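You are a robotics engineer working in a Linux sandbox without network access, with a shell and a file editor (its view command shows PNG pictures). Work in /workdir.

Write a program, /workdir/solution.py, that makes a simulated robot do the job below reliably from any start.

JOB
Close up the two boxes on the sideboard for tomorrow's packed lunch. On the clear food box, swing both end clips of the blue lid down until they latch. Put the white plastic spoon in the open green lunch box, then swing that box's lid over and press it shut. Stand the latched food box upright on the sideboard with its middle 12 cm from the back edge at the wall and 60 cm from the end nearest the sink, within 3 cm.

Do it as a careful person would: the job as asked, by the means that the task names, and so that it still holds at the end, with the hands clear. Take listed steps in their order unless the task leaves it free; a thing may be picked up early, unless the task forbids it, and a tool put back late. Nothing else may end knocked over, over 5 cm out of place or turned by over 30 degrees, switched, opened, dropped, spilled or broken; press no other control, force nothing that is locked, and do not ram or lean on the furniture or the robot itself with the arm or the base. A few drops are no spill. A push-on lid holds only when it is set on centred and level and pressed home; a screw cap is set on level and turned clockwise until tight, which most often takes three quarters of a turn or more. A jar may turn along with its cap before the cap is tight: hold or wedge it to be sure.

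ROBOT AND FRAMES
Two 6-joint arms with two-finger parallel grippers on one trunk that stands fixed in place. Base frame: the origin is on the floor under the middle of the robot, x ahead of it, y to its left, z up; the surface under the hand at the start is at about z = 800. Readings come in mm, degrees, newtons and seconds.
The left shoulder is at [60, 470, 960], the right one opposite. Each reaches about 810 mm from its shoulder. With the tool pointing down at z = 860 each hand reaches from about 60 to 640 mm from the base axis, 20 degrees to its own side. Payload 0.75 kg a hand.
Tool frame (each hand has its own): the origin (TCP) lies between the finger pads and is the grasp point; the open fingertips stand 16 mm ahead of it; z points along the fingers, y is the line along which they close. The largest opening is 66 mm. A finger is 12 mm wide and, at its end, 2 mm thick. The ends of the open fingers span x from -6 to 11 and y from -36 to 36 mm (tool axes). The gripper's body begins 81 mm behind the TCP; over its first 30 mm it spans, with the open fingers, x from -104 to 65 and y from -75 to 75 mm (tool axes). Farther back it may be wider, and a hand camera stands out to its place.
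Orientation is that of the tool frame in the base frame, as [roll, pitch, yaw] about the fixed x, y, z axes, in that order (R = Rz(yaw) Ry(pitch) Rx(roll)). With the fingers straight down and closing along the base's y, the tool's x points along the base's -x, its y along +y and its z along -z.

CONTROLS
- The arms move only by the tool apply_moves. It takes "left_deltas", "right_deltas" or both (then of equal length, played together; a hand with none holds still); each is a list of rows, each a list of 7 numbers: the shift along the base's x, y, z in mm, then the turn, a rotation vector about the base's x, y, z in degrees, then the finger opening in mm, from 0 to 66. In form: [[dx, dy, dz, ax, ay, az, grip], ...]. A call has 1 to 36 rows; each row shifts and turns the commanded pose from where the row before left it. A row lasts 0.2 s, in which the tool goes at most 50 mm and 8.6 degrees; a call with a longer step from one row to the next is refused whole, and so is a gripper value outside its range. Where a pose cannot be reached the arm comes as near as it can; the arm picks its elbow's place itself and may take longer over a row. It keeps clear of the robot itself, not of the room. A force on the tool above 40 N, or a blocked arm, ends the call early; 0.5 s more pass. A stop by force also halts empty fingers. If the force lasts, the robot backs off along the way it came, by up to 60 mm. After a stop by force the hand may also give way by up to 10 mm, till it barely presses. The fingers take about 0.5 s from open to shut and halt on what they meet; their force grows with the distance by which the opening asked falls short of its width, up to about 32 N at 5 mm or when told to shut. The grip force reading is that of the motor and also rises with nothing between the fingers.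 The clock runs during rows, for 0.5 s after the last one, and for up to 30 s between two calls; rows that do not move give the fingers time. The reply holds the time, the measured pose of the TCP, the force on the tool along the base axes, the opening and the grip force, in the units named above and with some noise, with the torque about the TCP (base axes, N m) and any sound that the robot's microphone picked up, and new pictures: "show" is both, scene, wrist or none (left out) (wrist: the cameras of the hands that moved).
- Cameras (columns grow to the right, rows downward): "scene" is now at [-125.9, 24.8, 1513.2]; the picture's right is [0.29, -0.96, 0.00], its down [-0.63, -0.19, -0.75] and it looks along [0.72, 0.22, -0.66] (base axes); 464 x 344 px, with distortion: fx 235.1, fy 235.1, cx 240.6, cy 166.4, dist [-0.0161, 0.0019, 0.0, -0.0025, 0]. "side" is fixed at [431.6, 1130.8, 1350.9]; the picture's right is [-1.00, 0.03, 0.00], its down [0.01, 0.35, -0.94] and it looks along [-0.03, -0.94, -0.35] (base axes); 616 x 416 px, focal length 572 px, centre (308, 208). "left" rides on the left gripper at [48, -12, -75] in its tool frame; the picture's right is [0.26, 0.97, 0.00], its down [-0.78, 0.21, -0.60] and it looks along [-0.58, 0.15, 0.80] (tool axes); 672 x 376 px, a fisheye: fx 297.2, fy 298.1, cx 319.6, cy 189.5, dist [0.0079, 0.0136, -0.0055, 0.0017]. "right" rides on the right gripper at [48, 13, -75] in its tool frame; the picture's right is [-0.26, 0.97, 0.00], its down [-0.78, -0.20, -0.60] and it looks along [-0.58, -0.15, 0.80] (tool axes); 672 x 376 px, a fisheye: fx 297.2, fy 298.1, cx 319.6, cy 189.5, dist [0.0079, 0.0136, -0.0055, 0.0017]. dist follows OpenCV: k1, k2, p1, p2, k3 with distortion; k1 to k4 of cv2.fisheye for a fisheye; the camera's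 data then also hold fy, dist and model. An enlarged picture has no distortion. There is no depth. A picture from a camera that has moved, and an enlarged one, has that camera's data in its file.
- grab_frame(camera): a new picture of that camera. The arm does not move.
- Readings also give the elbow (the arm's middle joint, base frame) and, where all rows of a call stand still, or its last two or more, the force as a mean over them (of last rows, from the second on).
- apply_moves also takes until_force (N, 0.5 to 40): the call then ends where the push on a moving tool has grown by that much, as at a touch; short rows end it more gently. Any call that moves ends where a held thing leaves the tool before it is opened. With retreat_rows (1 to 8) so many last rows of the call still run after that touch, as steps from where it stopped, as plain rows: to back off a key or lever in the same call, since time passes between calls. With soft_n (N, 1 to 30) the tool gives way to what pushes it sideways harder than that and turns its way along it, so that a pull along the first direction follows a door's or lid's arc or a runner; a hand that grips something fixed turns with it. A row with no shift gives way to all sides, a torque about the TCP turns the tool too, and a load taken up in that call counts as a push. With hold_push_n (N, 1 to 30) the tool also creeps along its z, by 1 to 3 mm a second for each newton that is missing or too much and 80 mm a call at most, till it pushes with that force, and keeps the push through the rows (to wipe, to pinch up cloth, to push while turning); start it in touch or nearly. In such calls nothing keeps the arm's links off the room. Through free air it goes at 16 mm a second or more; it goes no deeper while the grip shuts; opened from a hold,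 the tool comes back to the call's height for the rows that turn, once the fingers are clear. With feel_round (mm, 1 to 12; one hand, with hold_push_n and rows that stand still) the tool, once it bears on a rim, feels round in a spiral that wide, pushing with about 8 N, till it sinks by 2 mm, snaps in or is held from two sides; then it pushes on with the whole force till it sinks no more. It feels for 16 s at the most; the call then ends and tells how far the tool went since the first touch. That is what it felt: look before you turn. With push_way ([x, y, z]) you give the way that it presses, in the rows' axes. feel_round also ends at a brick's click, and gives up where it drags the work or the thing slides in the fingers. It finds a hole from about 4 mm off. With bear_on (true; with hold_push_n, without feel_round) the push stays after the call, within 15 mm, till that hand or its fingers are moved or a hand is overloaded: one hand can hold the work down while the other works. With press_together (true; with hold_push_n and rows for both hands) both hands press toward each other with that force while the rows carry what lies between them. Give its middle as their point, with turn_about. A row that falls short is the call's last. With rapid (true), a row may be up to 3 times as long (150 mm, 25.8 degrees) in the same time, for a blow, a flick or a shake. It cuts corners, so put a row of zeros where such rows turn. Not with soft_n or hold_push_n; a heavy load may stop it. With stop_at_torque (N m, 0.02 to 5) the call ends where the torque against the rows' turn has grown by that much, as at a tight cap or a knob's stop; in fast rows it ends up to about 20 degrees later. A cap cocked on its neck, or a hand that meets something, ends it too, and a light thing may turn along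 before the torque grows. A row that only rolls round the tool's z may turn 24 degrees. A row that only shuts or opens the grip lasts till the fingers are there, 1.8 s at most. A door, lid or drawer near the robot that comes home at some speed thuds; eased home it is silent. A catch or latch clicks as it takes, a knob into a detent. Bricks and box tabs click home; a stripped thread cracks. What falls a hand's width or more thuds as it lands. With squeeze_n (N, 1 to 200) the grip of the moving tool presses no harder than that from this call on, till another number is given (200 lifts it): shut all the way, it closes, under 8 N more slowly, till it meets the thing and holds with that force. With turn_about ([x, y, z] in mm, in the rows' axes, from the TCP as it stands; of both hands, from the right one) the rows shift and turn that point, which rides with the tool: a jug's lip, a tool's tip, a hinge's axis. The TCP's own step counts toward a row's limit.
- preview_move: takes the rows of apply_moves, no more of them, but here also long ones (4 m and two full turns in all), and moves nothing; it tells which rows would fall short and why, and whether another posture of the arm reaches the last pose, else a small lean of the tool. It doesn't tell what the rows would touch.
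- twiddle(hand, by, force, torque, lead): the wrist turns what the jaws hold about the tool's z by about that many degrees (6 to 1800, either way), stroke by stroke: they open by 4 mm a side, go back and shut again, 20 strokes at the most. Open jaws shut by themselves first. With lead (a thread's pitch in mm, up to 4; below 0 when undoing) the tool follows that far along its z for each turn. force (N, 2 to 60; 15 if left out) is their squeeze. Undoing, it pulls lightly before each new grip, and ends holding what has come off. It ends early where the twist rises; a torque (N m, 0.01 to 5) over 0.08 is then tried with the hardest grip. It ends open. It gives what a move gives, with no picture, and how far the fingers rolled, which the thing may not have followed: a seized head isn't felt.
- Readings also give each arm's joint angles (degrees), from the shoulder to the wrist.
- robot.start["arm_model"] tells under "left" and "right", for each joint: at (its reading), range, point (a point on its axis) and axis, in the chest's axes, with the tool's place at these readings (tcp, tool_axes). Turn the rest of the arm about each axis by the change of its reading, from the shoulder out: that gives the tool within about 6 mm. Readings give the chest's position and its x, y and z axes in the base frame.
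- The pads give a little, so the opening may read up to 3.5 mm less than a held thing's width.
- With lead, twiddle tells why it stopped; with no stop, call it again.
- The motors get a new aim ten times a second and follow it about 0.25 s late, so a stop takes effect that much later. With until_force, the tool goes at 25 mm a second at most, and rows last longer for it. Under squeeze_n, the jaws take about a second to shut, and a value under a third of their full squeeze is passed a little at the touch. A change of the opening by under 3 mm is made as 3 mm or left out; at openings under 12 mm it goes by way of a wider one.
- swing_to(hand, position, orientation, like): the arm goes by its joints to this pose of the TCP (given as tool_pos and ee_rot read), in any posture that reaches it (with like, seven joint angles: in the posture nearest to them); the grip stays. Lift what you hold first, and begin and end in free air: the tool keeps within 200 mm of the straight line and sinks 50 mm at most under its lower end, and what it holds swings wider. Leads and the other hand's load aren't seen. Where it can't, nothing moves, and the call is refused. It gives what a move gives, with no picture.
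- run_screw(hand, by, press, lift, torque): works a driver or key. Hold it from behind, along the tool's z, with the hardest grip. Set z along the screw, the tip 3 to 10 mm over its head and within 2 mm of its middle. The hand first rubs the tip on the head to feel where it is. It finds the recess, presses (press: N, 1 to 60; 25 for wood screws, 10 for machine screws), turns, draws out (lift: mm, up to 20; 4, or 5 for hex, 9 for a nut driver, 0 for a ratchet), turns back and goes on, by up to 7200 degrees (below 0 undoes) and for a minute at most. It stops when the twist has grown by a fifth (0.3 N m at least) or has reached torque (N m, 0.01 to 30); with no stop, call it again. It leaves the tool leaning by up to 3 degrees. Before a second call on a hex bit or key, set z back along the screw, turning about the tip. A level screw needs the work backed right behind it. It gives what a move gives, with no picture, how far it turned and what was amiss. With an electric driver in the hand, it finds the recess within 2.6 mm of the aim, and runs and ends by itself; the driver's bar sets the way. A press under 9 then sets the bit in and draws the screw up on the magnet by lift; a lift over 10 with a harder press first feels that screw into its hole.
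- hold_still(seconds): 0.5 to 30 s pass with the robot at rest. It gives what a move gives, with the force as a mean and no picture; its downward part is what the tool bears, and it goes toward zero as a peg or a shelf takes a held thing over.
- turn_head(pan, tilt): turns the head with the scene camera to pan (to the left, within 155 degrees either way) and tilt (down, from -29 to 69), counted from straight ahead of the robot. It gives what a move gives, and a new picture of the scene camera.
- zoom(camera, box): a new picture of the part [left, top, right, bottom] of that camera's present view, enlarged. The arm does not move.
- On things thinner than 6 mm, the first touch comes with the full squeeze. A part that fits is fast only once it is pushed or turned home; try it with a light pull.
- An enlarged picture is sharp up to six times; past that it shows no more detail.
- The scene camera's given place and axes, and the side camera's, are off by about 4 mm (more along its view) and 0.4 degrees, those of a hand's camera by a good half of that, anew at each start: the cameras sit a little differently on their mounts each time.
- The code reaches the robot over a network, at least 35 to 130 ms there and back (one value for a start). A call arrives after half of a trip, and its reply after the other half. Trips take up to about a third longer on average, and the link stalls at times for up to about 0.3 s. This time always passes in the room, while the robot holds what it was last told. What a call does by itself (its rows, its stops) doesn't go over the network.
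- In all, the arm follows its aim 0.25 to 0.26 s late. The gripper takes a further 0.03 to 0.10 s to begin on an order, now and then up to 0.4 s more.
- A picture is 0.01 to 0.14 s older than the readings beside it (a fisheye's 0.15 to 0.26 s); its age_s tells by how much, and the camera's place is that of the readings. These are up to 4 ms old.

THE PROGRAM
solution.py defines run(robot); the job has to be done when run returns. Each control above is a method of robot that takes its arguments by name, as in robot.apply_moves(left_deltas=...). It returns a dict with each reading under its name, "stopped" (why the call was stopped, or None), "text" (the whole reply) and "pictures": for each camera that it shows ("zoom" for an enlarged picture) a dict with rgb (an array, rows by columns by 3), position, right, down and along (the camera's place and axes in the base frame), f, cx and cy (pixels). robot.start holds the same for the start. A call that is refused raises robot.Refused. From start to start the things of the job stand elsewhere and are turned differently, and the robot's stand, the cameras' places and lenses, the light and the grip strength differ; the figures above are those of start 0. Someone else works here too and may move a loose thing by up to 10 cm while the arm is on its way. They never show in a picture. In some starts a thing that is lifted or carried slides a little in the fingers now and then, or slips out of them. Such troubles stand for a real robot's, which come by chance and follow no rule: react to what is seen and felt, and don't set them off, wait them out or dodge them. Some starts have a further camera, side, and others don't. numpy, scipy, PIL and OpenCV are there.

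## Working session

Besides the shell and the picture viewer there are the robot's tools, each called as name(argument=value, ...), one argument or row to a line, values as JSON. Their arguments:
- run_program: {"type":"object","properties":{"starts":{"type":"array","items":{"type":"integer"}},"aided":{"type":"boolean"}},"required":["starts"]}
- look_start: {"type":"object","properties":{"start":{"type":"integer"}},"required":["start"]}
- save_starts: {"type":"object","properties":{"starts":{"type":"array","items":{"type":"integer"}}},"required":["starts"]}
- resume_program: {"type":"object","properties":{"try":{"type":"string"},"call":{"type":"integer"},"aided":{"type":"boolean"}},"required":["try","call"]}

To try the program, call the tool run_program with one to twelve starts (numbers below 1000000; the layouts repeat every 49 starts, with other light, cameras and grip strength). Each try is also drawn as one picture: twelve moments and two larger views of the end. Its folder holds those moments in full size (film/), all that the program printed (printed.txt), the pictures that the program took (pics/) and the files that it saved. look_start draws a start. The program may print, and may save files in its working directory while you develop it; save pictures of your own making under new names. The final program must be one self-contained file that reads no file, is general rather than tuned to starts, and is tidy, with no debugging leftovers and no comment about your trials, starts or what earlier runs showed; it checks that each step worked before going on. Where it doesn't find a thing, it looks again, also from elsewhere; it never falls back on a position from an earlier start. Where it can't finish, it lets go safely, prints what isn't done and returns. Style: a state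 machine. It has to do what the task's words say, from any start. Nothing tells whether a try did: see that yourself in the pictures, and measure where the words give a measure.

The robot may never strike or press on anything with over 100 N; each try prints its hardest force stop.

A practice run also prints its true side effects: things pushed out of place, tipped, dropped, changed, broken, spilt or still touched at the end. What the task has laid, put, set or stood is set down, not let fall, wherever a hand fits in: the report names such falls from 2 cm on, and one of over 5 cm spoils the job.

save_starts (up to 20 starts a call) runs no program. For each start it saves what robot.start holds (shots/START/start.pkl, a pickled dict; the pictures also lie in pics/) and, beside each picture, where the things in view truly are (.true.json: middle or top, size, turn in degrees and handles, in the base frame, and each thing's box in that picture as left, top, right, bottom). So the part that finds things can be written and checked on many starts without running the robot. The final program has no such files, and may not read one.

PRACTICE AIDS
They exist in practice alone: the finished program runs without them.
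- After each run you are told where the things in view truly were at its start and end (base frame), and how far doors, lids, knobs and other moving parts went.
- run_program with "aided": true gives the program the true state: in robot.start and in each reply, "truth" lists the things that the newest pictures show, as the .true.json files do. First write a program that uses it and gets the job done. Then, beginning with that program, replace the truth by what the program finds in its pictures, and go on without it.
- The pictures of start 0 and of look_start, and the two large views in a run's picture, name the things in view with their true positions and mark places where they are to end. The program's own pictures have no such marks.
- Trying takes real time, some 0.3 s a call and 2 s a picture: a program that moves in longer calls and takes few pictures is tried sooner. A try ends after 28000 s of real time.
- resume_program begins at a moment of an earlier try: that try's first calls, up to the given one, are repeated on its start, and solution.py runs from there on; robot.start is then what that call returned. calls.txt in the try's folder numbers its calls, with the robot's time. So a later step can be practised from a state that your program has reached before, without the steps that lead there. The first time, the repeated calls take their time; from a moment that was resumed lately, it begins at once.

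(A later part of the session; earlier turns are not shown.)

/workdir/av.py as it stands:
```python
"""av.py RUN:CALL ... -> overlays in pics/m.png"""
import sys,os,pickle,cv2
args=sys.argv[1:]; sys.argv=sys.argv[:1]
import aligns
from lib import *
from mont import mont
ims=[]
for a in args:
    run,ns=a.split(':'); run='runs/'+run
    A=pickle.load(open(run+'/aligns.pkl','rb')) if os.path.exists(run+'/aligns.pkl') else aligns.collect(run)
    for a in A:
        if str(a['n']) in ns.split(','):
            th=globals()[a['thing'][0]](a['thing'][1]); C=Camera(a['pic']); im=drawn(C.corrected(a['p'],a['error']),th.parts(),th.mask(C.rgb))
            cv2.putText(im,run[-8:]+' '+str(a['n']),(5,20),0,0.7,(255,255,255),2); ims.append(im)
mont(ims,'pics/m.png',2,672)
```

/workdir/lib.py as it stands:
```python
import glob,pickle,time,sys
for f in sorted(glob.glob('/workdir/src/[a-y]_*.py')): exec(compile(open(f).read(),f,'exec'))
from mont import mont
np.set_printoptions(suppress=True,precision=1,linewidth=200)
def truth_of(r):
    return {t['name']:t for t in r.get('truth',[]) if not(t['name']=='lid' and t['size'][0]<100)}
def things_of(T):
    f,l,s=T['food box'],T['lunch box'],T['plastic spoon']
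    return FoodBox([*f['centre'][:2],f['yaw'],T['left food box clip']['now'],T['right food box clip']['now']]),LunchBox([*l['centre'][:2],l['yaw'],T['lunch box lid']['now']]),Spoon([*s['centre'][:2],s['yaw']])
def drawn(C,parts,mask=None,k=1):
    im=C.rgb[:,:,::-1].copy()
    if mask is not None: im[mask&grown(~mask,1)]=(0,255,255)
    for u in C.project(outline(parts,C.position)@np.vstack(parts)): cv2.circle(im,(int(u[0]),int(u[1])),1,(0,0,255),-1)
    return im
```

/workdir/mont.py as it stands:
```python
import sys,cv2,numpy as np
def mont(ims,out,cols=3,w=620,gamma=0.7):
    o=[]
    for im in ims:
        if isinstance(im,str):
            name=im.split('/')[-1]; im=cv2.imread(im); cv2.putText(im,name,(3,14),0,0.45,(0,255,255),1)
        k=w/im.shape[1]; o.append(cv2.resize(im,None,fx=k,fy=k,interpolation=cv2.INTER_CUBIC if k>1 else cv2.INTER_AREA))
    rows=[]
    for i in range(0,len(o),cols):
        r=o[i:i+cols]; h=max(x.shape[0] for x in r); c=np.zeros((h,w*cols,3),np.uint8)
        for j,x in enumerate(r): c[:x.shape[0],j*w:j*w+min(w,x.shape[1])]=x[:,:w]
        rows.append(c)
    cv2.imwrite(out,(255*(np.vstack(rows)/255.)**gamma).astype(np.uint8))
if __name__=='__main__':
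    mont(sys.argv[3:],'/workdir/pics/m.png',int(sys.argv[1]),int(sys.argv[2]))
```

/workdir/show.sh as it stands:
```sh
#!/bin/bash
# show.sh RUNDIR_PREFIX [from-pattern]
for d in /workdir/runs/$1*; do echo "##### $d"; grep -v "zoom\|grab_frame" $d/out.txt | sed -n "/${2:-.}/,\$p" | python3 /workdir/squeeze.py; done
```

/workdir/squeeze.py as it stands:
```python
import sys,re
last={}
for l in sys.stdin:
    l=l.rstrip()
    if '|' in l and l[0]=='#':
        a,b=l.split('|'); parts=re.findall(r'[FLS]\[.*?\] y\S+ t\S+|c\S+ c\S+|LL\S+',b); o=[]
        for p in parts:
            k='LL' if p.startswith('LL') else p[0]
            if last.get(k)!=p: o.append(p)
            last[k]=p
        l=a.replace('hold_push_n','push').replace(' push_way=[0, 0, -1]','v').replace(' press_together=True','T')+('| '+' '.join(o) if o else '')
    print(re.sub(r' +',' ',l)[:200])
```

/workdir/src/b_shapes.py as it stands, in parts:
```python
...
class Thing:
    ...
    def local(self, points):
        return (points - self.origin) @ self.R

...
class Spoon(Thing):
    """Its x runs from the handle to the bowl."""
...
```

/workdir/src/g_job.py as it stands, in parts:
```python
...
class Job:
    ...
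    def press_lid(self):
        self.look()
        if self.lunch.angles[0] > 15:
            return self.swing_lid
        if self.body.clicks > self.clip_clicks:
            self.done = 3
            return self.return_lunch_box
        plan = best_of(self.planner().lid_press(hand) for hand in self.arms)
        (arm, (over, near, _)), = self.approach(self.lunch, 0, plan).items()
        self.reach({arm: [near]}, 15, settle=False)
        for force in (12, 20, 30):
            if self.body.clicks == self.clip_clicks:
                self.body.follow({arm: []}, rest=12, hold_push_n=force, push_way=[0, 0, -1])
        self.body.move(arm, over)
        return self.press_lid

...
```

run_program(
  starts=[123,127,209,221,225,205,204,201,202,223],
  aided=true,
)

```text
start 123: the program ran to its end; ended at 295 s after 136 calls; force stops 0; side effects: none; picture: runs/025_start123/film.png
truly, at the start (base frame, mm): left food box clip middle [550.0, -267.0, 863.0], turned to 100.0 degrees (shut 0.0, open 100.0); right food box clip middle [550.0, -72.0, 863.0], turned to 100.0 degrees (shut 0.0, open 100.0); plastic spoon middle [415.0, 82.0, 806.0], turned -96.0 degrees; lunch box middle [614.0, 158.0, 821.0], turned 64.0 degrees; lunch box lid middle [513.0, 207.0, 910.0], turned to 105.0 degrees (shut 0.0, open 105.0); food box middle [550.0, -170.0, 830.0], turned 90.0 degrees; sideboard top top [588.0, -250.0, 800.0], turned -90.0 degrees; lid middle [550.0, -170.0, 859.0], turned 90.0 degrees
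truly, at the end (base frame, mm): left food box clip middle [662.0, -233.0, 852.0], turned to 0.0 degrees (shut 0.0, open 100.0); right food box clip middle [674.0, -64.0, 852.0], turned to 0.0 degrees (shut 0.0, open 100.0); plastic spoon middle [630.0, 146.0, 810.0], turned 46.0 degrees; lunch box middle [614.0, 158.0, 822.0], turned 64.0 degrees; lunch box lid middle [617.0, 157.0, 867.0], turned to -0.0 degrees (shut 0.0, open 105.0); food box middle [668.0, -148.0, 830.0], turned 86.0 degrees; sideboard top top [588.0, -250.0, 800.0], turned -90.0 degrees; kettle switch middle [401.0, 853.0, 948.0], turned to 0.0 degrees (shut 0.0, open 14.0)
truly, parts that move: left food box clip turns from 0 (shut) to 100 (open) degrees: 100 at the start, -0 to 100 on the way, 0 at the end; right food box clip turns from 0 (shut) to 100 (open) degrees: 100 at the start, -0 to 100 on the way, 0 at the end; lunch box lid turns from 0 (shut) to 105 (open) degrees: 105 at the start, -0 to 105 on the way, -0 at the end; kettle switch turns from 0 (shut) to 14 (open) degrees: 0 at the start, 0 to 0 on the way, 0 at the end; top sideboard drawer slides from 0 (shut) to 308 (open) mm: 0 at the start, 0 to 0 on the way, 0 at the end; left sideboard door turns from 0 (shut) to 108 (open) degrees: 0 at the start, 0 to 0 on the way, 0 at the end

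start 127: the program ran to its end; ended at 260 s after 115 calls; force stops 0; side effects: none; picture: runs/025_start127/film.png
truly, at the start (base frame, mm): left food box clip middle [500.0, -267.0, 863.0], turned to 100.0 degrees (shut 0.0, open 100.0); right food box clip middle [500.0, -72.0, 863.0], turned to 100.0 degrees (shut 0.0, open 100.0); plastic spoon middle [428.0, 16.0, 806.0], turned -121.0 degrees; lunch box middle [607.0, 131.0, 821.0], turned 88.0 degrees; lunch box lid middle [495.0, 135.0, 910.0], turned to 105.0 degrees (shut 0.0, open 105.0); food box middle [500.0, -170.0, 830.0], turned 90.0 degrees; sideboard top top [538.0, -250.0, 800.0], turned -90.0 degrees; lid middle [500.0, -170.0, 859.0], turned 90.0 degrees
truly, at the end (base frame, mm): left food box clip middle [609.0, -232.0, 852.0], turned to 0.0 degrees (shut 0.0, open 100.0); right food box clip middle [639.0, -65.0, 852.0], turned to 0.0 degrees (shut 0.0, open 100.0); plastic spoon middle [638.0, 147.0, 810.0], turned 95.0 degrees; lunch box middle [622.0, 145.0, 821.0], turned 84.0 degrees; lunch box lid middle [625.0, 145.0, 867.0], turned to -0.0 degrees (shut 0.0, open 105.0); food box middle [624.0, -149.0, 830.0], turned 80.0 degrees; sideboard top top [538.0, -250.0, 800.0], turned -90.0 degrees; kettle switch middle [351.0, 853.0, 948.0], turned to 0.0 degrees (shut 0.0, open 14.0); lid middle [648.0, -550.0, 907.0], turned -95.0 degrees; fragrant rice box middle [648.0, -410.0, 885.0], turned -90.0 degrees; tea tin middle [648.0, -550.0, 856.0], turned -95.0 degrees
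truly, parts that move: left food box clip turns from 0 (shut) to 100 (open) degrees: 100 at the start, -0 to 100 on the way, 0 at the end; right food box clip turns from 0 (shut) to 100 (open) degrees: 100 at the start, -0 to 100 on the way, 0 at the end; lunch box lid turns from 0 (shut) to 105 (open) degrees: 105 at the start, -0 to 105 on the way, -0 at the end; kettle switch turns from 0 (shut) to 14 (open) degrees: 0 at the start, 0 to 0 on the way, 0 at the end; top sideboard drawer slides from 0 (shut) to 308 (open) mm: 0 at the start, 0 to 0 on the way, 0 at the end; dial turns from 0 (shut) to 355 (open) degrees: 0 at the start, 0 to 0 on the way, 0 at the end; left sideboard door turns from 0 (shut) to 108 (open) degrees: 0 at the start, 0 to 0 on the way, 0 at the end

start 209: the program ran to its end; ended at 239 s after 113 calls; force stops 0; side effects: none; picture: runs/025_start209/film.png
truly, at the start (base frame, mm): left food box clip middle [550.0, -267.0, 863.0], turned to 100.0 degrees (shut 0.0, open 100.0); right food box clip middle [550.0, -73.0, 863.0], turned to 100.0 degrees (shut 0.0, open 100.0); plastic spoon middle [455.0, 92.0, 806.0], turned 118.0 degrees; lunch box middle [654.0, 73.0, 821.0], turned 152.0 degrees; lunch box lid middle [601.0, -25.0, 910.0], turned to 105.0 degrees (shut 0.0, open 105.0); food box middle [550.0, -170.0, 830.0], turned 90.0 degrees; sideboard top top [588.0, -250.0, 800.0], turned -90.0 degrees; napkin middle [549.0, -771.0, 801.0], its own corners [[397.0, -631.0, 801.0], [409.0, -912.0, 802.0], [692.0, -906.0, 801.0], [681.0, -624.0, 801.0]], 100% lying open; lid middle [550.0, -170.0, 859.0], turned 90.0 degrees
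truly, at the end (base frame, mm): left food box clip middle [689.0, -227.0, 852.0], turned to 0.0 degrees (shut 0.0, open 100.0); right food box clip middle [645.0, -62.0, 852.0], turned to 0.0 degrees (shut 0.0, open 100.0); plastic spoon middle [659.0, 93.0, 810.0], turned 159.0 degrees; lunch box middle [654.0, 73.0, 822.0], turned 151.0 degrees; lunch box lid middle [656.0, 75.0, 867.0], turned to -0.0 degrees (shut 0.0, open 105.0); food box middle [667.0, -145.0, 830.0], turned 105.0 degrees; sideboard top top [588.0, -250.0, 800.0], turned -90.0 degrees; kettle switch middle [401.0, 853.0, 948.0], turned to 0.0 degrees (shut 0.0, open 14.0)
truly, parts that move: left food box clip turns from 0 (shut) to 100 (open) degrees: 100 at the start, -0 to 100 on the way, 0 at the end; right food box clip turns from 0 (shut) to 100 (open) degrees: 100 at the start, -0 to 100 on the way, 0 at the end; lunch box lid turns from 0 (shut) to 105 (open) degrees: 105 at the start, -0 to 105 on the way, -0 at the end; kettle switch turns from 0 (shut) to 14 (open) degrees: 0 at the start, 0 to 0 on the way, 0 at the end; top sideboard drawer slides from 0 (shut) to 308 (open) mm: 0 at the start, 0 to 0 on the way, 0 at the end; left sideboard door turns from 0 (shut) to 108 (open) degrees: 0 at the start, 0 to 0 on the way, 0 at the end

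start 221: the program ran to its end; ended at 433 s after 210 calls; force stops 0; side effects: none; picture: runs/025_start221/film.png
truly, at the start (base frame, mm): left food box clip middle [550.0, -267.0, 863.0], turned to 100.0 degrees (shut 0.0, open 100.0); right food box clip middle [550.0, -73.0, 863.0], turned to 100.0 degrees (shut 0.0, open 100.0); plastic spoon middle [415.0, 82.0, 806.0], turned -96.0 degrees; lunch box middle [614.0, 158.0, 821.0], turned 64.0 degrees; lunch box lid middle [513.0, 206.0, 910.0], turned to 105.0 degrees (shut 0.0, open 105.0); food box middle [550.0, -170.0, 830.0], turned 90.0 degrees; napkin middle [549.0, -771.0, 801.0], its own corners [[397.0, -631.0, 801.0], [409.0, -912.0, 802.0], [692.0, -906.0, 801.0], [681.0, -624.0, 801.0]], 100% lying open
truly, at the end (base frame, mm): left food box clip middle [643.0, -235.0, 852.0], turned to 0.0 degrees (shut 0.0, open 100.0); right food box clip middle [662.0, -66.0, 852.0], turned to 0.0 degrees (shut 0.0, open 100.0); plastic spoon middle [632.0, 143.0, 810.0], turned 43.0 degrees; lunch box middle [615.0, 157.0, 821.0], turned 64.0 degrees; lunch box lid middle [618.0, 156.0, 867.0], turned to -0.0 degrees (shut 0.0, open 105.0); food box middle [653.0, -150.0, 830.0], turned 83.0 degrees; sideboard top top [588.0, -250.0, 800.0], turned -90.0 degrees; kettle switch middle [401.0, 853.0, 948.0], turned to 0.0 degrees (shut 0.0, open 14.0)
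truly, parts that move: left food box clip turns from 0 (shut) to 100 (open) degrees: 100 at the start, -0 to 100 on the way, 0 at the end; right food box clip turns from 0 (shut) to 100 (open) degrees: 100 at the start, -0 to 100 on the way, 0 at the end; lunch box lid turns from 0 (shut) to 105 (open) degrees: 105 at the start, -0 to 105 on the way, -0 at the end; kettle switch turns from 0 (shut) to 14 (open) degrees: 0 at the start, 0 to 0 on the way, 0 at the end; top sideboard drawer slides from 0 (shut) to 308 (open) mm: 0 at the start, 0 to 0 on the way, 0 at the end; left sideboard door turns from 0 (shut) to 108 (open) degrees: 0 at the start, 0 to 0 on the way, 0 at the end

start 225: the program ran to its end; ended at 260 s after 117 calls; force stops 0; side effects: none; picture: runs/025_start225/film.png
truly, at the start (base frame, mm): left food box clip middle [500.0, -267.0, 863.0], turned to 100.0 degrees (shut 0.0, open 100.0); right food box clip middle [500.0, -72.0, 863.0], turned to 100.0 degrees (shut 0.0, open 100.0); plastic spoon middle [428.0, 16.0, 806.0], turned -121.0 degrees; lunch box middle [607.0, 131.0, 821.0], turned 88.0 degrees; lunch box lid middle [495.0, 135.0, 910.0], turned to 105.0 degrees (shut 0.0, open 105.0); food box middle [500.0, -170.0, 830.0], turned 90.0 degrees; sideboard top top [538.0, -250.0, 800.0], turned -90.0 degrees; lid middle [500.0, -170.0, 859.0], turned 90.0 degrees
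truly, at the end (base frame, mm): left food box clip middle [590.0, -229.0, 852.0], turned to 0.0 degrees (shut 0.0, open 100.0); right food box clip middle [642.0, -67.0, 852.0], turned to 0.0 degrees (shut 0.0, open 100.0); plastic spoon middle [619.0, 140.0, 810.0], turned 68.0 degrees; lunch box middle [603.0, 140.0, 822.0], turned 87.0 degrees; lunch box lid middle [606.0, 140.0, 867.0], turned to -0.0 degrees (shut 0.0, open 105.0); food box middle [616.0, -148.0, 830.0], turned 72.0 degrees; sideboard top top [538.0, -250.0, 800.0], turned -90.0 degrees; kettle switch middle [351.0, 853.0, 948.0], turned to 0.0 degrees (shut 0.0, open 14.0); lid middle [648.0, -550.0, 907.0], turned -95.0 degrees; fragrant rice box middle [648.0, -410.0, 885.0], turned -90.0 degrees; kettle middle [448.0, 877.0, 1024.0], turned -90.0 degrees; tea tin middle [648.0, -550.0, 856.0], turned -95.0 degrees
truly, parts that move: left food box clip turns from 0 (shut) to 100 (open) degrees: 100 at the start, -0 to 100 on the way, 0 at the end; right food box clip turns from 0 (shut) to 100 (open) degrees: 100 at the start, -0 to 100 on the way, 0 at the end; lunch box lid turns from 0 (shut) to 105 (open) degrees: 105 at the start, -0 to 105 on the way, -0 at the end; kettle switch turns from 0 (shut) to 14 (open) degrees: 0 at the start, 0 to 0 on the way, 0 at the end; top sideboard drawer slides from 0 (shut) to 308 (open) mm: 0 at the start, 0 to 0 on the way, 0 at the end; dial turns from 0 (shut) to 355 (open) degrees: 0 at the start, 0 to 0 on the way, 0 at the end; left sideboard door turns from 0 (shut) to 108 (open) degrees: 0 at the start, 0 to 0 on the way, 0 at the end

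start 205: the program ran to its end; ended at 385 s after 172 calls; force stops 0; side effects: none; picture: runs/025_start205/film.png
truly, at the start (base frame, mm): left food box clip middle [500.0, -167.0, 863.0], turned to 100.0 degrees (shut 0.0, open 100.0); right food box clip middle [500.0, 27.0, 863.0], turned to 100.0 degrees (shut 0.0, open 100.0); plastic spoon middle [403.0, 226.0, 806.0], turned 133.0 degrees; lunch box middle [572.0, 238.0, 821.0], turned 86.0 degrees; lunch box lid middle [460.0, 245.0, 910.0], turned to 105.0 degrees (shut 0.0, open 105.0); food box middle [500.0, -70.0, 830.0], turned 90.0 degrees; sideboard top top [538.0, -150.0, 800.0], turned -90.0 degrees; lid middle [500.0, -70.0, 859.0], turned 90.0 degrees
truly, at the end (base frame, mm): left food box clip middle [637.0, -132.0, 852.0], turned to 0.0 degrees (shut 0.0, open 100.0); right food box clip middle [606.0, 36.0, 852.0], turned to 0.0 degrees (shut 0.0, open 100.0); plastic spoon middle [562.0, 237.0, 810.0], turned 77.0 degrees; lunch box middle [574.0, 237.0, 822.0], turned 86.0 degrees; lunch box lid middle [577.0, 237.0, 867.0], turned to -0.0 degrees (shut 0.0, open 105.0); food box middle [621.0, -48.0, 830.0], turned 100.0 degrees; sideboard top top [538.0, -150.0, 800.0], turned -90.0 degrees; napkin middle [499.0, -671.0, 801.0], its own corners [[347.0, -531.0, 801.0], [359.0, -812.0, 802.0], [642.0, -806.0, 801.0], [631.0, -524.0, 801.0]], 100% lying open; lid middle [648.0, -450.0, 907.0], turned -95.0 degrees; tea tin middle [648.0, -450.0, 856.0], turned -95.0 degrees; cereal bowl middle [650.0, 470.0, 834.0], turned 90.0 degrees
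truly, parts that move: left food box clip turns from 0 (shut) to 100 (open) degrees: 100 at the start, -0 to 100 on the way, 0 at the end; right food box clip turns from 0 (shut) to 100 (open) degrees: 100 at the start, -0 to 100 on the way, 0 at the end; lunch box lid turns from 0 (shut) to 105 (open) degrees: 105 at the start, -0 to 105 on the way, -0 at the end; top sideboard drawer slides from 0 (shut) to 308 (open) mm: 0 at the start, 0 to 0 on the way, 0 at the end; dial turns from 0 (shut) to 355 (open) degrees: 0 at the start, 0 to 0 on the way, 0 at the end; left sideboard door turns from 0 (shut) to 108 (open) degrees: 0 at the start, 0 to 0 on the way, 0 at the end

start 204: the program ran to its end; ended at 283 s after 125 calls; force stops 1, the hardest at 45 N; side effects: none; picture: runs/025_start204/film.png
truly, at the start (base frame, mm): left food box clip middle [500.0, -267.0, 863.0], turned to 100.0 degrees (shut 0.0, open 100.0); right food box clip middle [500.0, -73.0, 863.0], turned to 100.0 degrees (shut 0.0, open 100.0); plastic spoon middle [379.0, 213.0, 806.0], turned 48.0 degrees; lunch box middle [540.0, 110.0, 821.0], turned 90.0 degrees; lunch box lid middle [428.0, 110.0, 910.0], turned to 105.0 degrees (shut 0.0, open 105.0); food box middle [500.0, -170.0, 830.0], turned 90.0 degrees; lid middle [500.0, -170.0, 859.0], turned 90.0 degrees
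truly, at the end (base frame, mm): left food box clip middle [602.0, -225.0, 852.0], turned to 0.0 degrees (shut 0.0, open 100.0); right food box clip middle [654.0, -63.0, 852.0], turned to 0.0 degrees (shut 0.0, open 100.0); plastic spoon middle [558.0, 124.0, 809.0], turned -82.0 degrees; lunch box middle [548.0, 114.0, 822.0], turned 90.0 degrees; lunch box lid middle [550.0, 114.0, 867.0], turned to -0.0 degrees (shut 0.0, open 105.0); food box middle [628.0, -144.0, 830.0], turned 72.0 degrees; sideboard top top [538.0, -250.0, 800.0], turned -90.0 degrees; kettle switch middle [351.0, 853.0, 948.0], turned to 0.0 degrees (shut 0.0, open 14.0); lid middle [648.0, -550.0, 907.0], turned -95.0 degrees; fragrant rice box middle [648.0, -410.0, 885.0], turned -90.0 degrees; kettle middle [448.0, 877.0, 1024.0], turned -90.0 degrees; tea tin middle [648.0, -550.0, 856.0], turned -95.0 degrees
truly, parts that move: left food box clip turns from 0 (shut) to 100 (open) degrees: 100 at the start, -0 to 100 on the way, 0 at the end; right food box clip turns from 0 (shut) to 100 (open) degrees: 100 at the start, 0 to 100 on the way, 0 at the end; lunch box lid turns from 0 (shut) to 105 (open) degrees: 105 at the start, -0 to 105 on the way, -0 at the end; kettle switch turns from 0 (shut) to 14 (open) degrees: 0 at the start, 0 to 0 on the way, 0 at the end; top sideboard drawer slides from 0 (shut) to 308 (open) mm: 0 at the start, 0 to 0 on the way, 0 at the end; dial turns from 0 (shut) to 355 (open) degrees: 0 at the start, 0 to 0 on the way, 0 at the end; left sideboard door turns from 0 (shut) to 108 (open) degrees: 0 at the start, 0 to 0 on the way, 0 at the end

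start 201: the program ran to its end; ended at 278 s after 119 calls; force stops 0; side effects: none; picture: runs/025_start201/film.png
truly, at the start (base frame, mm): left food box clip middle [500.0, -217.0, 863.0], turned to 100.0 degrees (shut 0.0, open 100.0); right food box clip middle [500.0, -23.0, 863.0], turned to 100.0 degrees (shut 0.0, open 100.0); plastic spoon middle [415.0, 240.0, 806.0], turned -25.0 degrees; lunch box middle [593.0, 159.0, 821.0], turned 80.0 degrees; lunch box lid middle [483.0, 178.0, 910.0], turned to 105.0 degrees (shut 0.0, open 105.0); food box middle [500.0, -120.0, 830.0], turned 90.0 degrees; lid middle [500.0, -120.0, 859.0], turned 90.0 degrees; fragrant rice box middle [648.0, -360.0, 885.0], turned -90.0 degrees
truly, at the end (base frame, mm): left food box clip middle [607.0, -188.0, 852.0], turned to 0.0 degrees (shut 0.0, open 100.0); right food box clip middle [632.0, -20.0, 852.0], turned to 0.0 degrees (shut 0.0, open 100.0); plastic spoon middle [589.0, 158.0, 810.0], turned -92.0 degrees; lunch box middle [588.0, 160.0, 822.0], turned 80.0 degrees; lunch box lid middle [591.0, 159.0, 867.0], turned to -0.0 degrees (shut 0.0, open 105.0); food box middle [620.0, -104.0, 830.0], turned 81.0 degrees; sideboard top top [538.0, -200.0, 800.0], turned -90.0 degrees; lid middle [648.0, -500.0, 907.0], turned -95.0 degrees; napkin middle [499.0, -721.0, 801.0], its own corners [[347.0, -581.0, 801.0], [359.0, -862.0, 802.0], [642.0, -856.0, 801.0], [631.0, -574.0, 801.0]], 100% lying open; tea tin middle [648.0, -500.0, 856.0], turned -95.0 degrees; fragrant rice box middle [648.0, -360.0, 885.0], turned -90.0 degrees; kettle switch middle [351.0, 903.0, 948.0], turned to 0.0 degrees (shut 0.0, open 14.0)
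truly, parts that move: left food box clip turns from 0 (shut) to 100 (open) degrees: 100 at the start, -0 to 100 on the way, 0 at the end; right food box clip turns from 0 (shut) to 100 (open) degrees: 100 at the start, 0 to 100 on the way, 0 at the end; lunch box lid turns from 0 (shut) to 105 (open) degrees: 105 at the start, -0 to 105 on the way, -0 at the end; kettle switch turns from 0 (shut) to 14 (open) degrees: 0 at the start, 0 to 0 on the way, 0 at the end; top sideboard drawer slides from 0 (shut) to 308 (open) mm: 0 at the start, 0 to 0 on the way, 0 at the end; dial turns from 0 (shut) to 355 (open) degrees: 0 at the start, 0 to 0 on the way, 0 at the end; left sideboard door turns from 0 (shut) to 108 (open) degrees: 0 at the start, 0 to 0 on the way, 0 at the end

start 202: the program ran to its end; ended at 230 s after 105 calls; force stops 0; side effects: none; picture: runs/025_start202/film.png
truly, at the start (base frame, mm): left food box clip middle [450.0, -267.0, 863.0], turned to 100.0 degrees (shut 0.0, open 100.0); right food box clip middle [450.0, -73.0, 863.0], turned to 100.0 degrees (shut 0.0, open 100.0); plastic spoon middle [335.0, 225.0, 805.0], turned 1.0 degrees; lunch box middle [525.0, 151.0, 821.0], turned 96.0 degrees; lunch box lid middle [414.0, 138.0, 910.0], turned to 105.0 degrees (shut 0.0, open 105.0); food box middle [450.0, -170.0, 830.0], turned 90.0 degrees; lid middle [450.0, -170.0, 859.0], turned 90.0 degrees; fragrant rice box middle [598.0, -410.0, 885.0], turned -90.0 degrees
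truly, at the end (base frame, mm): left food box clip middle [547.0, -238.0, 852.0], turned to 0.0 degrees (shut 0.0, open 100.0); right food box clip middle [596.0, -75.0, 852.0], turned to 0.0 degrees (shut 0.0, open 100.0); plastic spoon middle [512.0, 148.0, 810.0], turned -94.0 degrees; lunch box middle [527.0, 150.0, 822.0], turned 96.0 degrees; lunch box lid middle [529.0, 150.0, 867.0], turned to -0.0 degrees (shut 0.0, open 105.0); food box middle [571.0, -156.0, 830.0], turned 73.0 degrees; sideboard top top [488.0, -250.0, 800.0], turned -90.0 degrees; lid middle [598.0, -550.0, 907.0], turned -95.0 degrees; fragrant rice box middle [598.0, -410.0, 885.0], turned -90.0 degrees; tea tin middle [598.0, -550.0, 856.0], turned -95.0 degrees; napkin middle [449.0, -771.0, 801.0], its own corners [[297.0, -631.0, 801.0], [309.0, -912.0, 802.0], [592.0, -906.0, 801.0], [581.0, -624.0, 801.0]], 100% lying open; kettle middle [398.0, 877.0, 1024.0], turned -90.0 degrees; cereal bowl middle [600.0, 370.0, 834.0], turned 90.0 degrees
truly, parts that move: left food box clip turns from 0 (shut) to 100 (open) degrees: 100 at the start, -0 to 100 on the way, 0 at the end; right food box clip turns from 0 (shut) to 100 (open) degrees: 100 at the start, -0 to 100 on the way, 0 at the end; lunch box lid turns from 0 (shut) to 105 (open) degrees: 105 at the start, -0 to 105 on the way, -0 at the end; kettle switch turns from 0 (shut) to 14 (open) degrees: 0 at the start, 0 to 0 on the way, 0 at the end; top sideboard drawer slides from 0 (shut) to 308 (open) mm: 0 at the start, 0 to 0 on the way, 0 at the end; dial turns from 0 (shut) to 355 (open) degrees: 0 at the start, 0 to 0 on the way, 0 at the end; left sideboard door turns from 0 (shut) to 108 (open) degrees: 0 at the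 start, 0 to 0 on the way, 0 at the end

start 223: the program ran to its end; ended at 190 s after 89 calls; force stops 0; side effects: none; picture: runs/025_start223/film.png
truly, at the start (base frame, mm): left food box clip middle [450.0, -167.0, 863.0], turned to 100.0 degrees (shut 0.0, open 100.0); right food box clip middle [450.0, 27.0, 863.0], turned to 100.0 degrees (shut 0.0, open 100.0); plastic spoon middle [374.0, 286.0, 806.0], turned 91.0 degrees; lunch box middle [558.0, 220.0, 821.0], turned 41.0 degrees; lunch box lid middle [485.0, 304.0, 910.0], turned to 105.0 degrees (shut 0.0, open 105.0); food box middle [450.0, -70.0, 830.0], turned 90.0 degrees; sideboard top top [488.0, -150.0, 800.0], turned -90.0 degrees; lid middle [450.0, -70.0, 859.0], turned 90.0 degrees; fragrant rice box middle [598.0, -310.0, 885.0], turned -90.0 degrees
truly, at the end (base frame, mm): left food box clip middle [569.0, -141.0, 852.0], turned to 0.0 degrees (shut 0.0, open 100.0); right food box clip middle [567.0, 29.0, 852.0], turned to 0.0 degrees (shut 0.0, open 100.0); plastic spoon middle [554.0, 232.0, 810.0], turned -118.0 degrees; lunch box middle [560.0, 219.0, 822.0], turned 41.0 degrees; lunch box lid middle [561.0, 217.0, 867.0], turned to -0.0 degrees (shut 0.0, open 105.0); food box middle [568.0, -56.0, 830.0], turned 91.0 degrees; sideboard top top [488.0, -150.0, 800.0], turned -90.0 degrees; lid middle [598.0, -450.0, 907.0], turned -95.0 degrees; napkin middle [449.0, -671.0, 801.0], its own corners [[297.0, -531.0, 801.0], [309.0, -812.0, 802.0], [592.0, -806.0, 801.0], [581.0, -524.0, 801.0]], 100% lying open; tea tin middle [598.0, -450.0, 856.0], turned -95.0 degrees; cereal bowl middle [600.0, 470.0, 834.0], turned 90.0 degrees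; fragrant rice box middle [598.0, -310.0, 885.0], turned -90.0 degrees; dial middle [640.0, -570.0, 848.0], turned to 0.0 degrees (shut 0.0, open 355.0); kitchen timer middle [640.0, -570.0, 817.0], turned 90.0 degrees
truly, parts that move: left food box clip turns from 0 (shut) to 100 (open) degrees: 100 at the start, -0 to 100 on the way, 0 at the end; right food box clip turns from 0 (shut) to 100 (open) degrees: 100 at the start, -0 to 100 on the way, 0 at the end; lunch box lid turns from 0 (shut) to 105 (open) degrees: 105 at the start, -0 to 105 on the way, -0 at the end; dial turns from 0 (shut) to 355 (open) degrees: 0 at the start, 0 to 0 on the way, 0 at the end; top sideboard drawer slides from 0 (shut) to 308 (open) mm: 0 at the start, 0 to 0 on the way, 0 at the end; left sideboard door turns from 0 (shut) to 108 (open) degrees: 0 at the start, 0 to 0 on the way, 0 at the end
```

```bash
cd /workdir && python3 brief.py 025 | grep -v "^   " | sed 's/\[make room [a-z]* box \[0. 0. 0.\]\] //g; s/return_lunch_box/RET/g' | cut -c1-1500
```

```text
025_start123 S LATCH [make room food box [-60. 0. 0.]] LATCH <#34 click> <#36 click> LATCH TAKE LAY SWING SWING PRESS <#83p12 click> PRESS RET [off home [0.3 0.5 0. ] -1] STAND [off [196.3 28.3 0. ]] STAND [off [34.2 0.4 0. ]] STAND [off [18.6 0.3 0. ]] STAND [off [20.6 1.3 0. ]] STAND [off [7.8 1.8 0. ]] [The job is done.]
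025_start127 S LATCH [make room food box [-60. -40. 0.]] LATCH <#37 click> <#41 click> LATCH TAKE LAY SWING SWING PRESS [Looking again: the lunch box is not where it was.] PRESS <#98p12 click> PRESS RET [off home [-15.1 -14.1 0. ] 4] STAND [off [179.7 21.3 0. ]] STAND [off [-1.7 -6.5 0. ]] [The job is done.]
025_start201 S LATCH [make room food box [-60. -40. 0.]] LATCH <#32 click> <#33 click> LATCH TAKE LAY TAKE LAY SWING SWING PRESS <#102p20 click> PRESS RET [off home [ 5. -1.6 0. ] 0] STAND [off [177.8 43.8 0. ]] STAND [off [3.6 4.7 0. ]] [The job is done.]
025_start202 S LATCH [make room food box [-60. -40. 0.]] LATCH <#35 click> <#39 click> LATCH TAKE LAY SWING SWING PRESS <#87p12 click> PRESS RET [off home [-2.2 0.6 0. ] 0] STAND [off [188.2 36.4 0. ]] STAND [off [4.1 4.5 0. ]] [The job is done.]
025_start204 S LATCH [make room food box [-60. -80. 0.]] LATCH <#37 click> <#45 click> LATCH TAKE <#59 stop 1 (left hand): F 45 N> LAY TAKE LAY SWING SWING PRESS <#108p20 click> PRESS RET [off home [-7.4 -4. 0. ] 0] STAND [off [182.4 72.9 0. ]] STAND [off [-5.3 -3.3 0. ]] [The job is done.]
025_start205 S LATCH [make room food box [30. 0. 0.]] LATCH <#37 click> <#38 click> LATCH TAKE LAY SWING SWING PRESS <#88p12 click> PRESS RET [off home [-1.6 0.3 0. ] 0] STAND [off [115.7 19.5 0. ]] STAND [off [37.6 11.6 0. ]] STAND [off [31.5 10.8 0. ]] STAND [off [15.5 3.1 0. ]] STAND [off [13.1 1.4 0. ]] STAND [off [13.1 1.5 0. ]] STAND [off [ 2.9 -0.2 0. ]] [The job is done.]
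025_start209 S LATCH [make room food box [-60. 80. 0.]] LATCH <#35 click, click> LATCH TAKE LAY SWING SWING PRESS <#83p12 click> PRESS RET [off home [-0.7 -0.4 0. ] 1] STAND [off [197.4 -49. 0. ]] STAND [off [ 42.2 -11. 0. ]] STAND [off [7.3 2.4 0. ]] [The job is done.]
025_start221 S LATCH [make room food box [-60. 0. 0.]] LATCH <#36 click> <#37 click> LATCH TAKE LAY TAKE LAY SWING SWING PRESS <#99p12 click> PRESS RET [off home [-0.4 1. 0. ] -1] STAND [off [189.9 29.3 0. ]] STAND [off [34.5 0.5 0. ]] STAND [off [15.4 0.9 0. ]] STAND [off [17.5 1.4 0. ]] STAND [off [18.5 2.2 0. ]] STAND [off [19.3 3.8 0. ]] STAND [off [19.8 3.8 0. ]] STAND [off [21.8 6.1 0. ]] STAND [off [22.6 6.8 0. ]] [Not done: standing the food box in its place.]
025_start223 S LATCH <#22 click> <#24 click> LATCH TAKE LAY SWING SWING PRESS <#72p12 click> PRESS RET [off home [-2.8 0.3 0. ] 0] STAND [off [136.2 13.7 0. ]] STAND [off [5.4 3.7 0. ]] [The job is done.]
025_start225 S LATCH [make room food box [-60. -40. 0.]] LATCH <#38 click, click> LATCH TAKE LAY SWING SWING PRESS [Looking again: the lunch box is not where it was.] PRESS <#96p20 click> PRESS RET [off home [ 3.5 -8.8 0. ] 0] STAND [off [183.4 35.9 0. ]] STAND [off [ 7.6 -4.2 0. ]] [The job is done.]
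```

```bash
cd /workdir && ./show.sh 025_start221 "== stand" 2>/dev/null | grep -v "^seen scene lunch" | head -62 | cut -c1-200
```

```text
##### /workdir/runs/025_start221
== stand_food_box
off [189.9 29.3 0. ]
#105 t222 r21 [458,-169,918] F[-9,-11,2] g50 | F[488,-173,830] y89 t0 L[615,157,821] y64 t0 S[632,143,810] y43 t0 c0.0 c0.0 LL-0.0
align right food box [ 1.6 5.4 -2.9 -1.4 0.4 3.1] 0.98 0.59 [ 50. 30. 92. -51. 43. 86.]
#107 t223 r5 [458,-174,929] F[11,12,-4] g50 
align right food box [ 1. 4.3 -4.9 -2.1 0.8 3.1] 0.98 0.68 [ 53. 29. 98. -76. 45. 113.]
#109 t225 r5 [486,-174,898] F[-11,-9,4] g50 
#110 t227 r7 [489,-171,884] F[0,1,6] g50 push=7v 
#111 t234 r33 [672,-142,879] F[-22,-14,10] g50 push=7v | F[632,-147,839] y89 t16
#112 t236 r7 [644,-146,906] F[21,15,-6] g50 | F[641,-144,830] y82 t0
== stand_food_box
#113 t243 r24 [265,-485,1067] F[1,1,-10] g50 
seen scene food box [ 649.7 -140.9 81.8 2.5 8.6] 0.98 1.00
off [34.5 0.5 0. ]
#117 t250 r25 [563,-153,910] F[-12,-11,4] g50 
align right food box [ 2.6 5.7 -3.2 -2.2 0.2 3.2] 0.98 0.79 [ 41. 41. 83. -79. 28. 98.]
#119 t252 r7 [619,-149,934] F[-20,-13,-1] g50 
align right food box [ 4.6 6.2 -0.9 -1.9 -1. 3.1] 0.97 0.60 [ 36. 49. 58. -36. 37. 54.]
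#121 t254 r6 [638,-148,894] F[-20,-13,2] g50 
#122 t256 r7 [642,-146,880] F[4,4,7] g50 push=7v | F[641,-144,830] y83 t0
#123 t258 r7 [676,-147,880] F[-19,-13,10] g50 push=7v | F[662,-143,830] y83 t0
#124 t260 r7 [649,-152,909] F[24,14,-5] g50 | F[660,-144,830] y83 t0
== stand_food_box
#125 t267 r25 [262,-489,1058] F[-8,3,-11] g50 
seen scene food box [ 668.8 -141.3 82.1 3.2 8.2] 0.98 1.00
off [15.4 0.9 0. ]
#129 t274 r25 [580,-153,913] F[-12,-10,4] g50 
align right food box [ 3.4 6.6 -2.8 -2.3 0.2 2.8] 0.98 0.84 [ 40. 43. 79. -77. 28. 95.]
#131 t276 r7 [638,-150,932] F[-20,-14,-2] g50 
align right food box [ 5.5 6.8 -0.3 -2.2 -1.1 2.6] 0.97 0.60 [ 35. 52. 52. -32. 38. 49.]
#133 t278 r5 [657,-149,892] F[-22,-15,0] g50 
#134 t280 r7 [660,-148,880] F[6,5,8] g50 push=7v 
#135 t281 r4 [674,-148,880] F[-19,-13,9] g50 push=7v 
#136 t283 r7 [648,-153,912] F[24,16,-3] g50 | F[658,-145,830] y83 t0
== stand_food_box
#137 t290 r24 [262,-490,1061] F[1,2,-9] g50 
seen scene food box [ 666.7 -141.8 82. 4.2 7.5] 0.98 1.00
off [17.5 1.4 0. ]
#141 t297 r25 [577,-152,909] F[-13,-10,4] g50 
align right food box [ 3. 7.2 -2.6 -2.2 0.3 2.7] 0.98 0.79 [ 40. 43. 79. -77. 28. 95.]
#143 t299 r7 [636,-152,935] F[-21,-15,-2] g50 
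align right food box [ 5.5 7.1 -0.1 -2.1 -1. 2.4] 0.97 0.59 [ 34. 51. 53. -31. 38. 49.]
#145 t301 r6 [656,-150,892] F[-22,-14,1] g50 
#146 t303 r7 [660,-148,880] F[5,4,8] g50 push=7v 
#147 t305 r4 [673,-149,880] F[-18,-12,9] g50 push=7v 
#148 t307 r7 [649,-154,912] F[24,15,-3] g50 | F[657,-146,830] y83 t0
== stand_food_box
#149 t314 r24 [258,-489,1061] F[2,2,-9] g50 
seen scene food box [ 665.7 -142.6 82. 3.8 7.5] 0.98 1.00
off [18.5 2.2 0. ]
#153 t321 r25 [579,-152,908] F[-11,-12,4] g50 
align right food box [ 3.4 5.6 -2.7 -2.2 0.2 3. ] 0.98 0.79 [ 40. 44. 79. -78. 28. 95.]
#155 t323 r7 [634,-151,935] F[-20,-15,-2] g50 
align right food box [ 5.5 6.3 -0.6 -1.9 -1.1 2.9] 0.97 0.60 [ 35. 51. 53. -32. 38. 50.]
#157 t325 r6 [654,-150,892] F[-21,-15,1] g50 
#158 t327 r7 [658,-149,880] F[-4,-2,7] g50 push=7v | F[658,-146,830] y83 t0
#159 t328 r5 [675,-147,880] F[-19,-12,10] g50 push=7v 
#160 t330 r7 [649,-151,911] F[22,14,-4] g50 | F[656,-148,830] y83 t0
== stand_food_box
#161 t338 r25 [262,-489,1059] F[-8,2,-11] g50 
seen scene food box [ 664.9 -144.2 82.4 2.8 7.4] 0.98 1.00
```

```bash
cd /workdir && for s in 201 204 221; do ./show.sh 025_start$s "== take" 2>/dev/null | grep -v "^seen scene [lf]" | sed -n '1,/== swing/p' | awk '/== take/{n++} n<2 || k++<12' | cut -c1-160; done
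```

```text
##### /workdir/runs/025_start201
== take_spoon
seen scene spoon [411.8 243.2 335.1] 0.94 1.00
#41 t92 l36 [394,249,867] F[-8,8,2] g28 | F[446,-143,830] y81 t0 L[593,159,821] y80 t0 S[415,240,806] y-25 t0 c0.0 c0.0 LL105.0
#42 t93 l3 [398,239,863] F[-9,9,2] g28 
align left spoon [-3.4 -1.5 0.9 0.7 0.6 -6.1] 0.91 0.80 [-41. 24. 106. 24. 38. 148.]
#44 t95 l4 [404,240,868] F[3,-3,-6] g28 
align left spoon [-3.1 -1.7 1.4 0.7 0.4 -6.3] 0.94 0.88 [-41. 23. 106. 24. 37. 141.]
#46 t97 l5 [420,239,828] F[-10,7,4] g28 | S[432,190,806] y-22 t0
#47 t98 l4 [425,238,827] F[-11,7,2] g28 
#48 t100 l5 [424,240,818] F[-2,0,16] g27 
#49 t101 l3 [422,237,815] F[1,-5,13] g0 
#50 t103 l7 [403,242,864] F[11,-8,-6] g0 
== lay_spoon
== take_spoon
#51 t111 l36 [273,482,1045] F[11,0,4] g0 
seen scene spoon [428.7 193.3 337.4] 0.93 1.00
#56 t123 l36 [384,212,870] F[-8,9,3] g28 
#57 t124 l3 [387,201,865] F[-8,10,4] g28 
align left spoon [-3.3 -2. -0.2 0.3 0.6 -5.5] 0.84 0.62 [-48. 27. 101. 26. 42. 138.]
#59 t126 l4 [393,201,867] F[0,-1,-8] g28 
align left spoon [-3.2 -1.9 -0. 0.4 0.7 -6. ] 0.93 0.68 [-46. 27. 100. 25. 42. 135.]
#61 t128 l5 [412,202,831] F[-9,7,5] g28 
#62 t129 l4 [413,200,829] F[-8,10,2] g28 
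#63 t131 l5 [412,200,818] F[-3,-2,14] g28 
#64 t132 l3 [412,200,816] F[-5,3,8] g8 | S[432,188,806] y-22 t0
##### /workdir/runs/025_start204
== take_spoon
seen scene spoon [386.4 213.5 47.2] 0.95 1.00
#52 t112 l26 [362,207,858] F[-5,12,5] g28 | F[442,-220,830] y72 t0 L[543,114,822] y90 t0 S[379,213,806] y48 t0 c0.0 c0.0 LL105.0
align left spoon [ 7.6 -0.6 6. 1. -0.9 -2.3] 0.95 0.67 [ -64. 41. 95. 55. 74. -146.]
#54 t114 l6 [356,202,852] F[8,-15,-7] g28 
align left spoon [ 7.9 0.1 6. 1. -0.8 -2.8] 0.95 0.61 [ -60. 36. 96. 44. 65. -138.]
#56 t116 l6 [386,226,830] F[1,-3,6] g28 
#57 t118 l5 [386,225,824] F[-8,12,4] g28 
#58 t119 l5 [386,224,818] F[-4,0,19] g29 
#59 t120 l3 [386,224,817] F[0,-3,-1] g17 | S[383,210,805] y51 t161
 ! stopped in row 1 (left hand): the force on the tool passed its limit at 45 N (the readings are from after the stop); the commanded pose is now the measured o
#60 t122 l7 [359,201,865] F[1,2,-10] g0 | S[391,212,805] y40 t179
== lay_spoon
== take_spoon
#61 t130 l26 [263,477,1044] F[-8,-3,-8] g0 
seen scene spoon [392.6 209.5 41.8] 0.85 1.00
#66 t141 l30 [357,181,861] F[-6,14,2] g28 
align left spoon [ 1.4 -4.4 4.6 1.1 -2.3 -1.4] 0.92 0.92 [-62. 40. 88. 43. 72. 55.]
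#68 t143 l5 [353,183,854] F[8,-16,-6] g28 
align left spoon [ 1. -4.5 3.5 1.1 -2.2 -1.7] 0.92 0.69 [-57. 36. 90. 30. 64. 65.]
#70 t145 l5 [375,200,828] F[0,-2,7] g28 
#71 t146 l5 [376,201,824] F[-7,6,3] g28 
#72 t148 l5 [377,200,815] F[-1,-4,14] g28 
#73 t150 l3 [378,199,814] F[-4,4,10] g8 | S[393,211,805] y42 t178
#74 t152 l7 [356,180,856] F[1,1,-10] g8 | S[371,192,846] y43 t177
##### /workdir/runs/025_start221
== take_spoon
seen scene spoon [422.4 89.3 263.8] 0.95 1.00
#45 t89 l25 [414,19,851] F[-20,25,-1] g28 | F[488,-173,830] y89 t0 L[614,158,821] y64 t0 S[415,82,806] y-96 t0 c0.0 c0.0 LL105.0
align left spoon [11. 8.8 -4.1 0.9 -1.1 -0.8] 0.97 0.38 [-51. 65. 33. -2. 82. 45.]
#47 t91 l6 [408,63,867] F[14,-16,-4] g28 
align left spoon [12.7 9.1 -4.3 1. -1.3 -1.2] 0.96 0.62 [-52. 61. 38. 6. 89. 44.]
#49 t92 l5 [406,74,824] F[9,-12,-2] g28 
#50 t94 l7 [410,68,838] F[-4,4,-7] g28 
#51 t96 l6 [409,70,831] F[18,-24,-4] g28 
#52 t98 l5 [410,69,829] F[2,-1,6] g28 
#53 t99 l3 [409,69,827] F[-14,16,2] g0 
#54 t101 l7 [409,57,883] F[-4,7,-8] g0 
== lay_spoon
== take_spoon
#55 t109 l27 [253,472,1056] F[3,-1,5] g0 
seen scene spoon [422.3 89.3 263.8] 0.96 1.00
#60 t121 l25 [412,23,852] F[-18,24,0] g28 
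align left spoon [11.1 8.8 -4.2 1. -1.2 -1.1] 0.97 0.39 [-51. 63. 37. -1. 80. 45.]
#62 t122 l5 [409,61,868] F[20,-24,-4] g28 
align left spoon [12.1 9.2 -4.3 1. -1.4 -1.3] 0.95 0.60 [-51. 61. 37. 5. 90. 43.]
#64 t124 l5 [408,70,832] F[19,-25,-3] g28 
#65 t126 l6 [410,70,824] F[-3,4,4] g28 
#66 t127 l3 [410,69,824] F[12,-16,10] g7 
#67 t129 l7 [408,58,876] F[-2,4,-8] g7 | S[413,70,858] y-96 t1
== lay_spoon
```

```bash
cd /workdir && for s in 127 225; do ./show.sh 025_start$s "== press" 2>/dev/null | head -16 | cut -c1-170; done; grep -B3 "Looking again" runs/025_start127/out.txt runs/025_start225/out.txt | grep grab_frame; python3 - <<'E'
from lib import *
log=pickle.load(open('runs/025_start204/log.pkl','rb'))
for n in (57,58,59):
    r=log[n][1]; R=Rotation.from_euler('xyz',r['left_ee_rot'],degrees=True).as_matrix(); S=Spoon([379,213,48])
    print(n,S.local(np.array(r['left_tool_pos'])),(100*S.R.T@R).round().T.tolist())
E
```

```text
##### /workdir/runs/025_start127
== press_lid
#85 t202 l20 [620,164,912] F[-18,12,1] g0 | F[441,-177,830] y79 t0 L[621,145,822] y84 t0 S[637,147,810] y95 t0 c0.0 c0.0 LL2.5
align left lunch box [-3.1 4.3 -1. 0.5 1.1 -0. ] 1.00 0.34 [-28. 49. 60. -2. 33. 4.]
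#87 t204 l7 [661,141,959] F[-27,15,-4] g0 
align left lunch box [-1.2 3.3 -0.9 0.2 0.6 -0.1] 0.76 0.36 [-28. 56. 38. -2. 45. 2.]
Looking again: the lunch box is not where it was.
== press_lid
#89 t210 l24 [273,476,1055] F[11,-2,5] g0 
seen scene food box [ 433.7 -172.9 78.2 0. 0.5] 0.98 1.00
seen scene lunch box [616.3 147.3 84.6 1. ] 0.98 1.00
#93 t216 l20 [620,164,912] F[-18,10,1] g0 
align left lunch box [-2.7 5.1 -1.2 0.2 1.1 0.5] 1.00 0.34 [-28. 48. 60. -4. 33. 6.]
#95 t218 l7 [661,138,960] F[-27,16,-6] g0 
align left lunch box [-1.4 4. -0.9 0.1 0.7 0.3] 0.74 0.36 [-29. 57. 36. -1. 46. 3.]
#97 t221 l6 [657,141,900] F[5,-2,6] g0 
##### /workdir/runs/025_start225
== press_lid
#82 t193 l22 [609,149,916] F[-18,11,1] g0 | F[440,-188,830] y72 t0 L[607,137,822] y87 t0 S[622,137,810] y68 t0 c0.0 c0.0 LL2.5
align left lunch box [ 0.5 0.5 -1.9 -0.3 1.2 0.6] 0.99 0.39 [-30. 48. 61. -3. 33. 4.]
#84 t195 l7 [648,133,960] F[-26,15,-4] g0 
align left lunch box [ 1.3 0.1 -1.6 -0.3 0.9 0.5] 0.78 0.36 [-29. 54. 41. -2. 44. 5.]
Looking again: the lunch box is not where it was.
== press_lid
#86 t201 l24 [269,479,1055] F[11,-1,5] g0 
seen scene food box [ 442.1 -194.8 72.2 0.2 9.6] 0.99 1.00
seen scene lunch box [606.2 131.3 87.7 1. ] 0.97 1.00
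#90 t208 l22 [610,150,913] F[-18,11,2] g0 
align left lunch box [-1. -0.1 -1.2 -0. 1. 0.6] 0.99 0.36 [-30. 48. 61. -3. 33. 5.]
#92 t210 l7 [649,131,957] F[-27,14,-5] g0 
align left lunch box [ 0.2 -0.7 -1.1 -0.2 0.6 0.7] 0.79 0.37 [-29. 55. 40. -2. 45. 4.]
#94 t213 l6 [646,133,904] F[5,-3,7] g0 
runs/025_start127/out.txt-#88 grab_frame {'camera': 'left'}
runs/025_start225/out.txt-#85 grab_frame {'camera': 'left'}
57 [13.5  2.3 24.5] [[-78.0, -12.0, -62.0], [-4.0, 99.0, -14.0], [63.0, -8.0, -77.0]]
58 [13.3  2.1 17.7] [[-77.0, -12.0, -63.0], [-3.0, 99.0, -14.0], [64.0, -9.0, -76.0]]
59 [13.1  1.8 17.2] [[-77.0, -10.0, -63.0], [-2.0, 99.0, -14.0], [64.0, -9.0, -76.0]]
```

```bash
cd /workdir && python3 av.py 025_start127:86,88 025_start204:55,69
```

```text
(no output)
```

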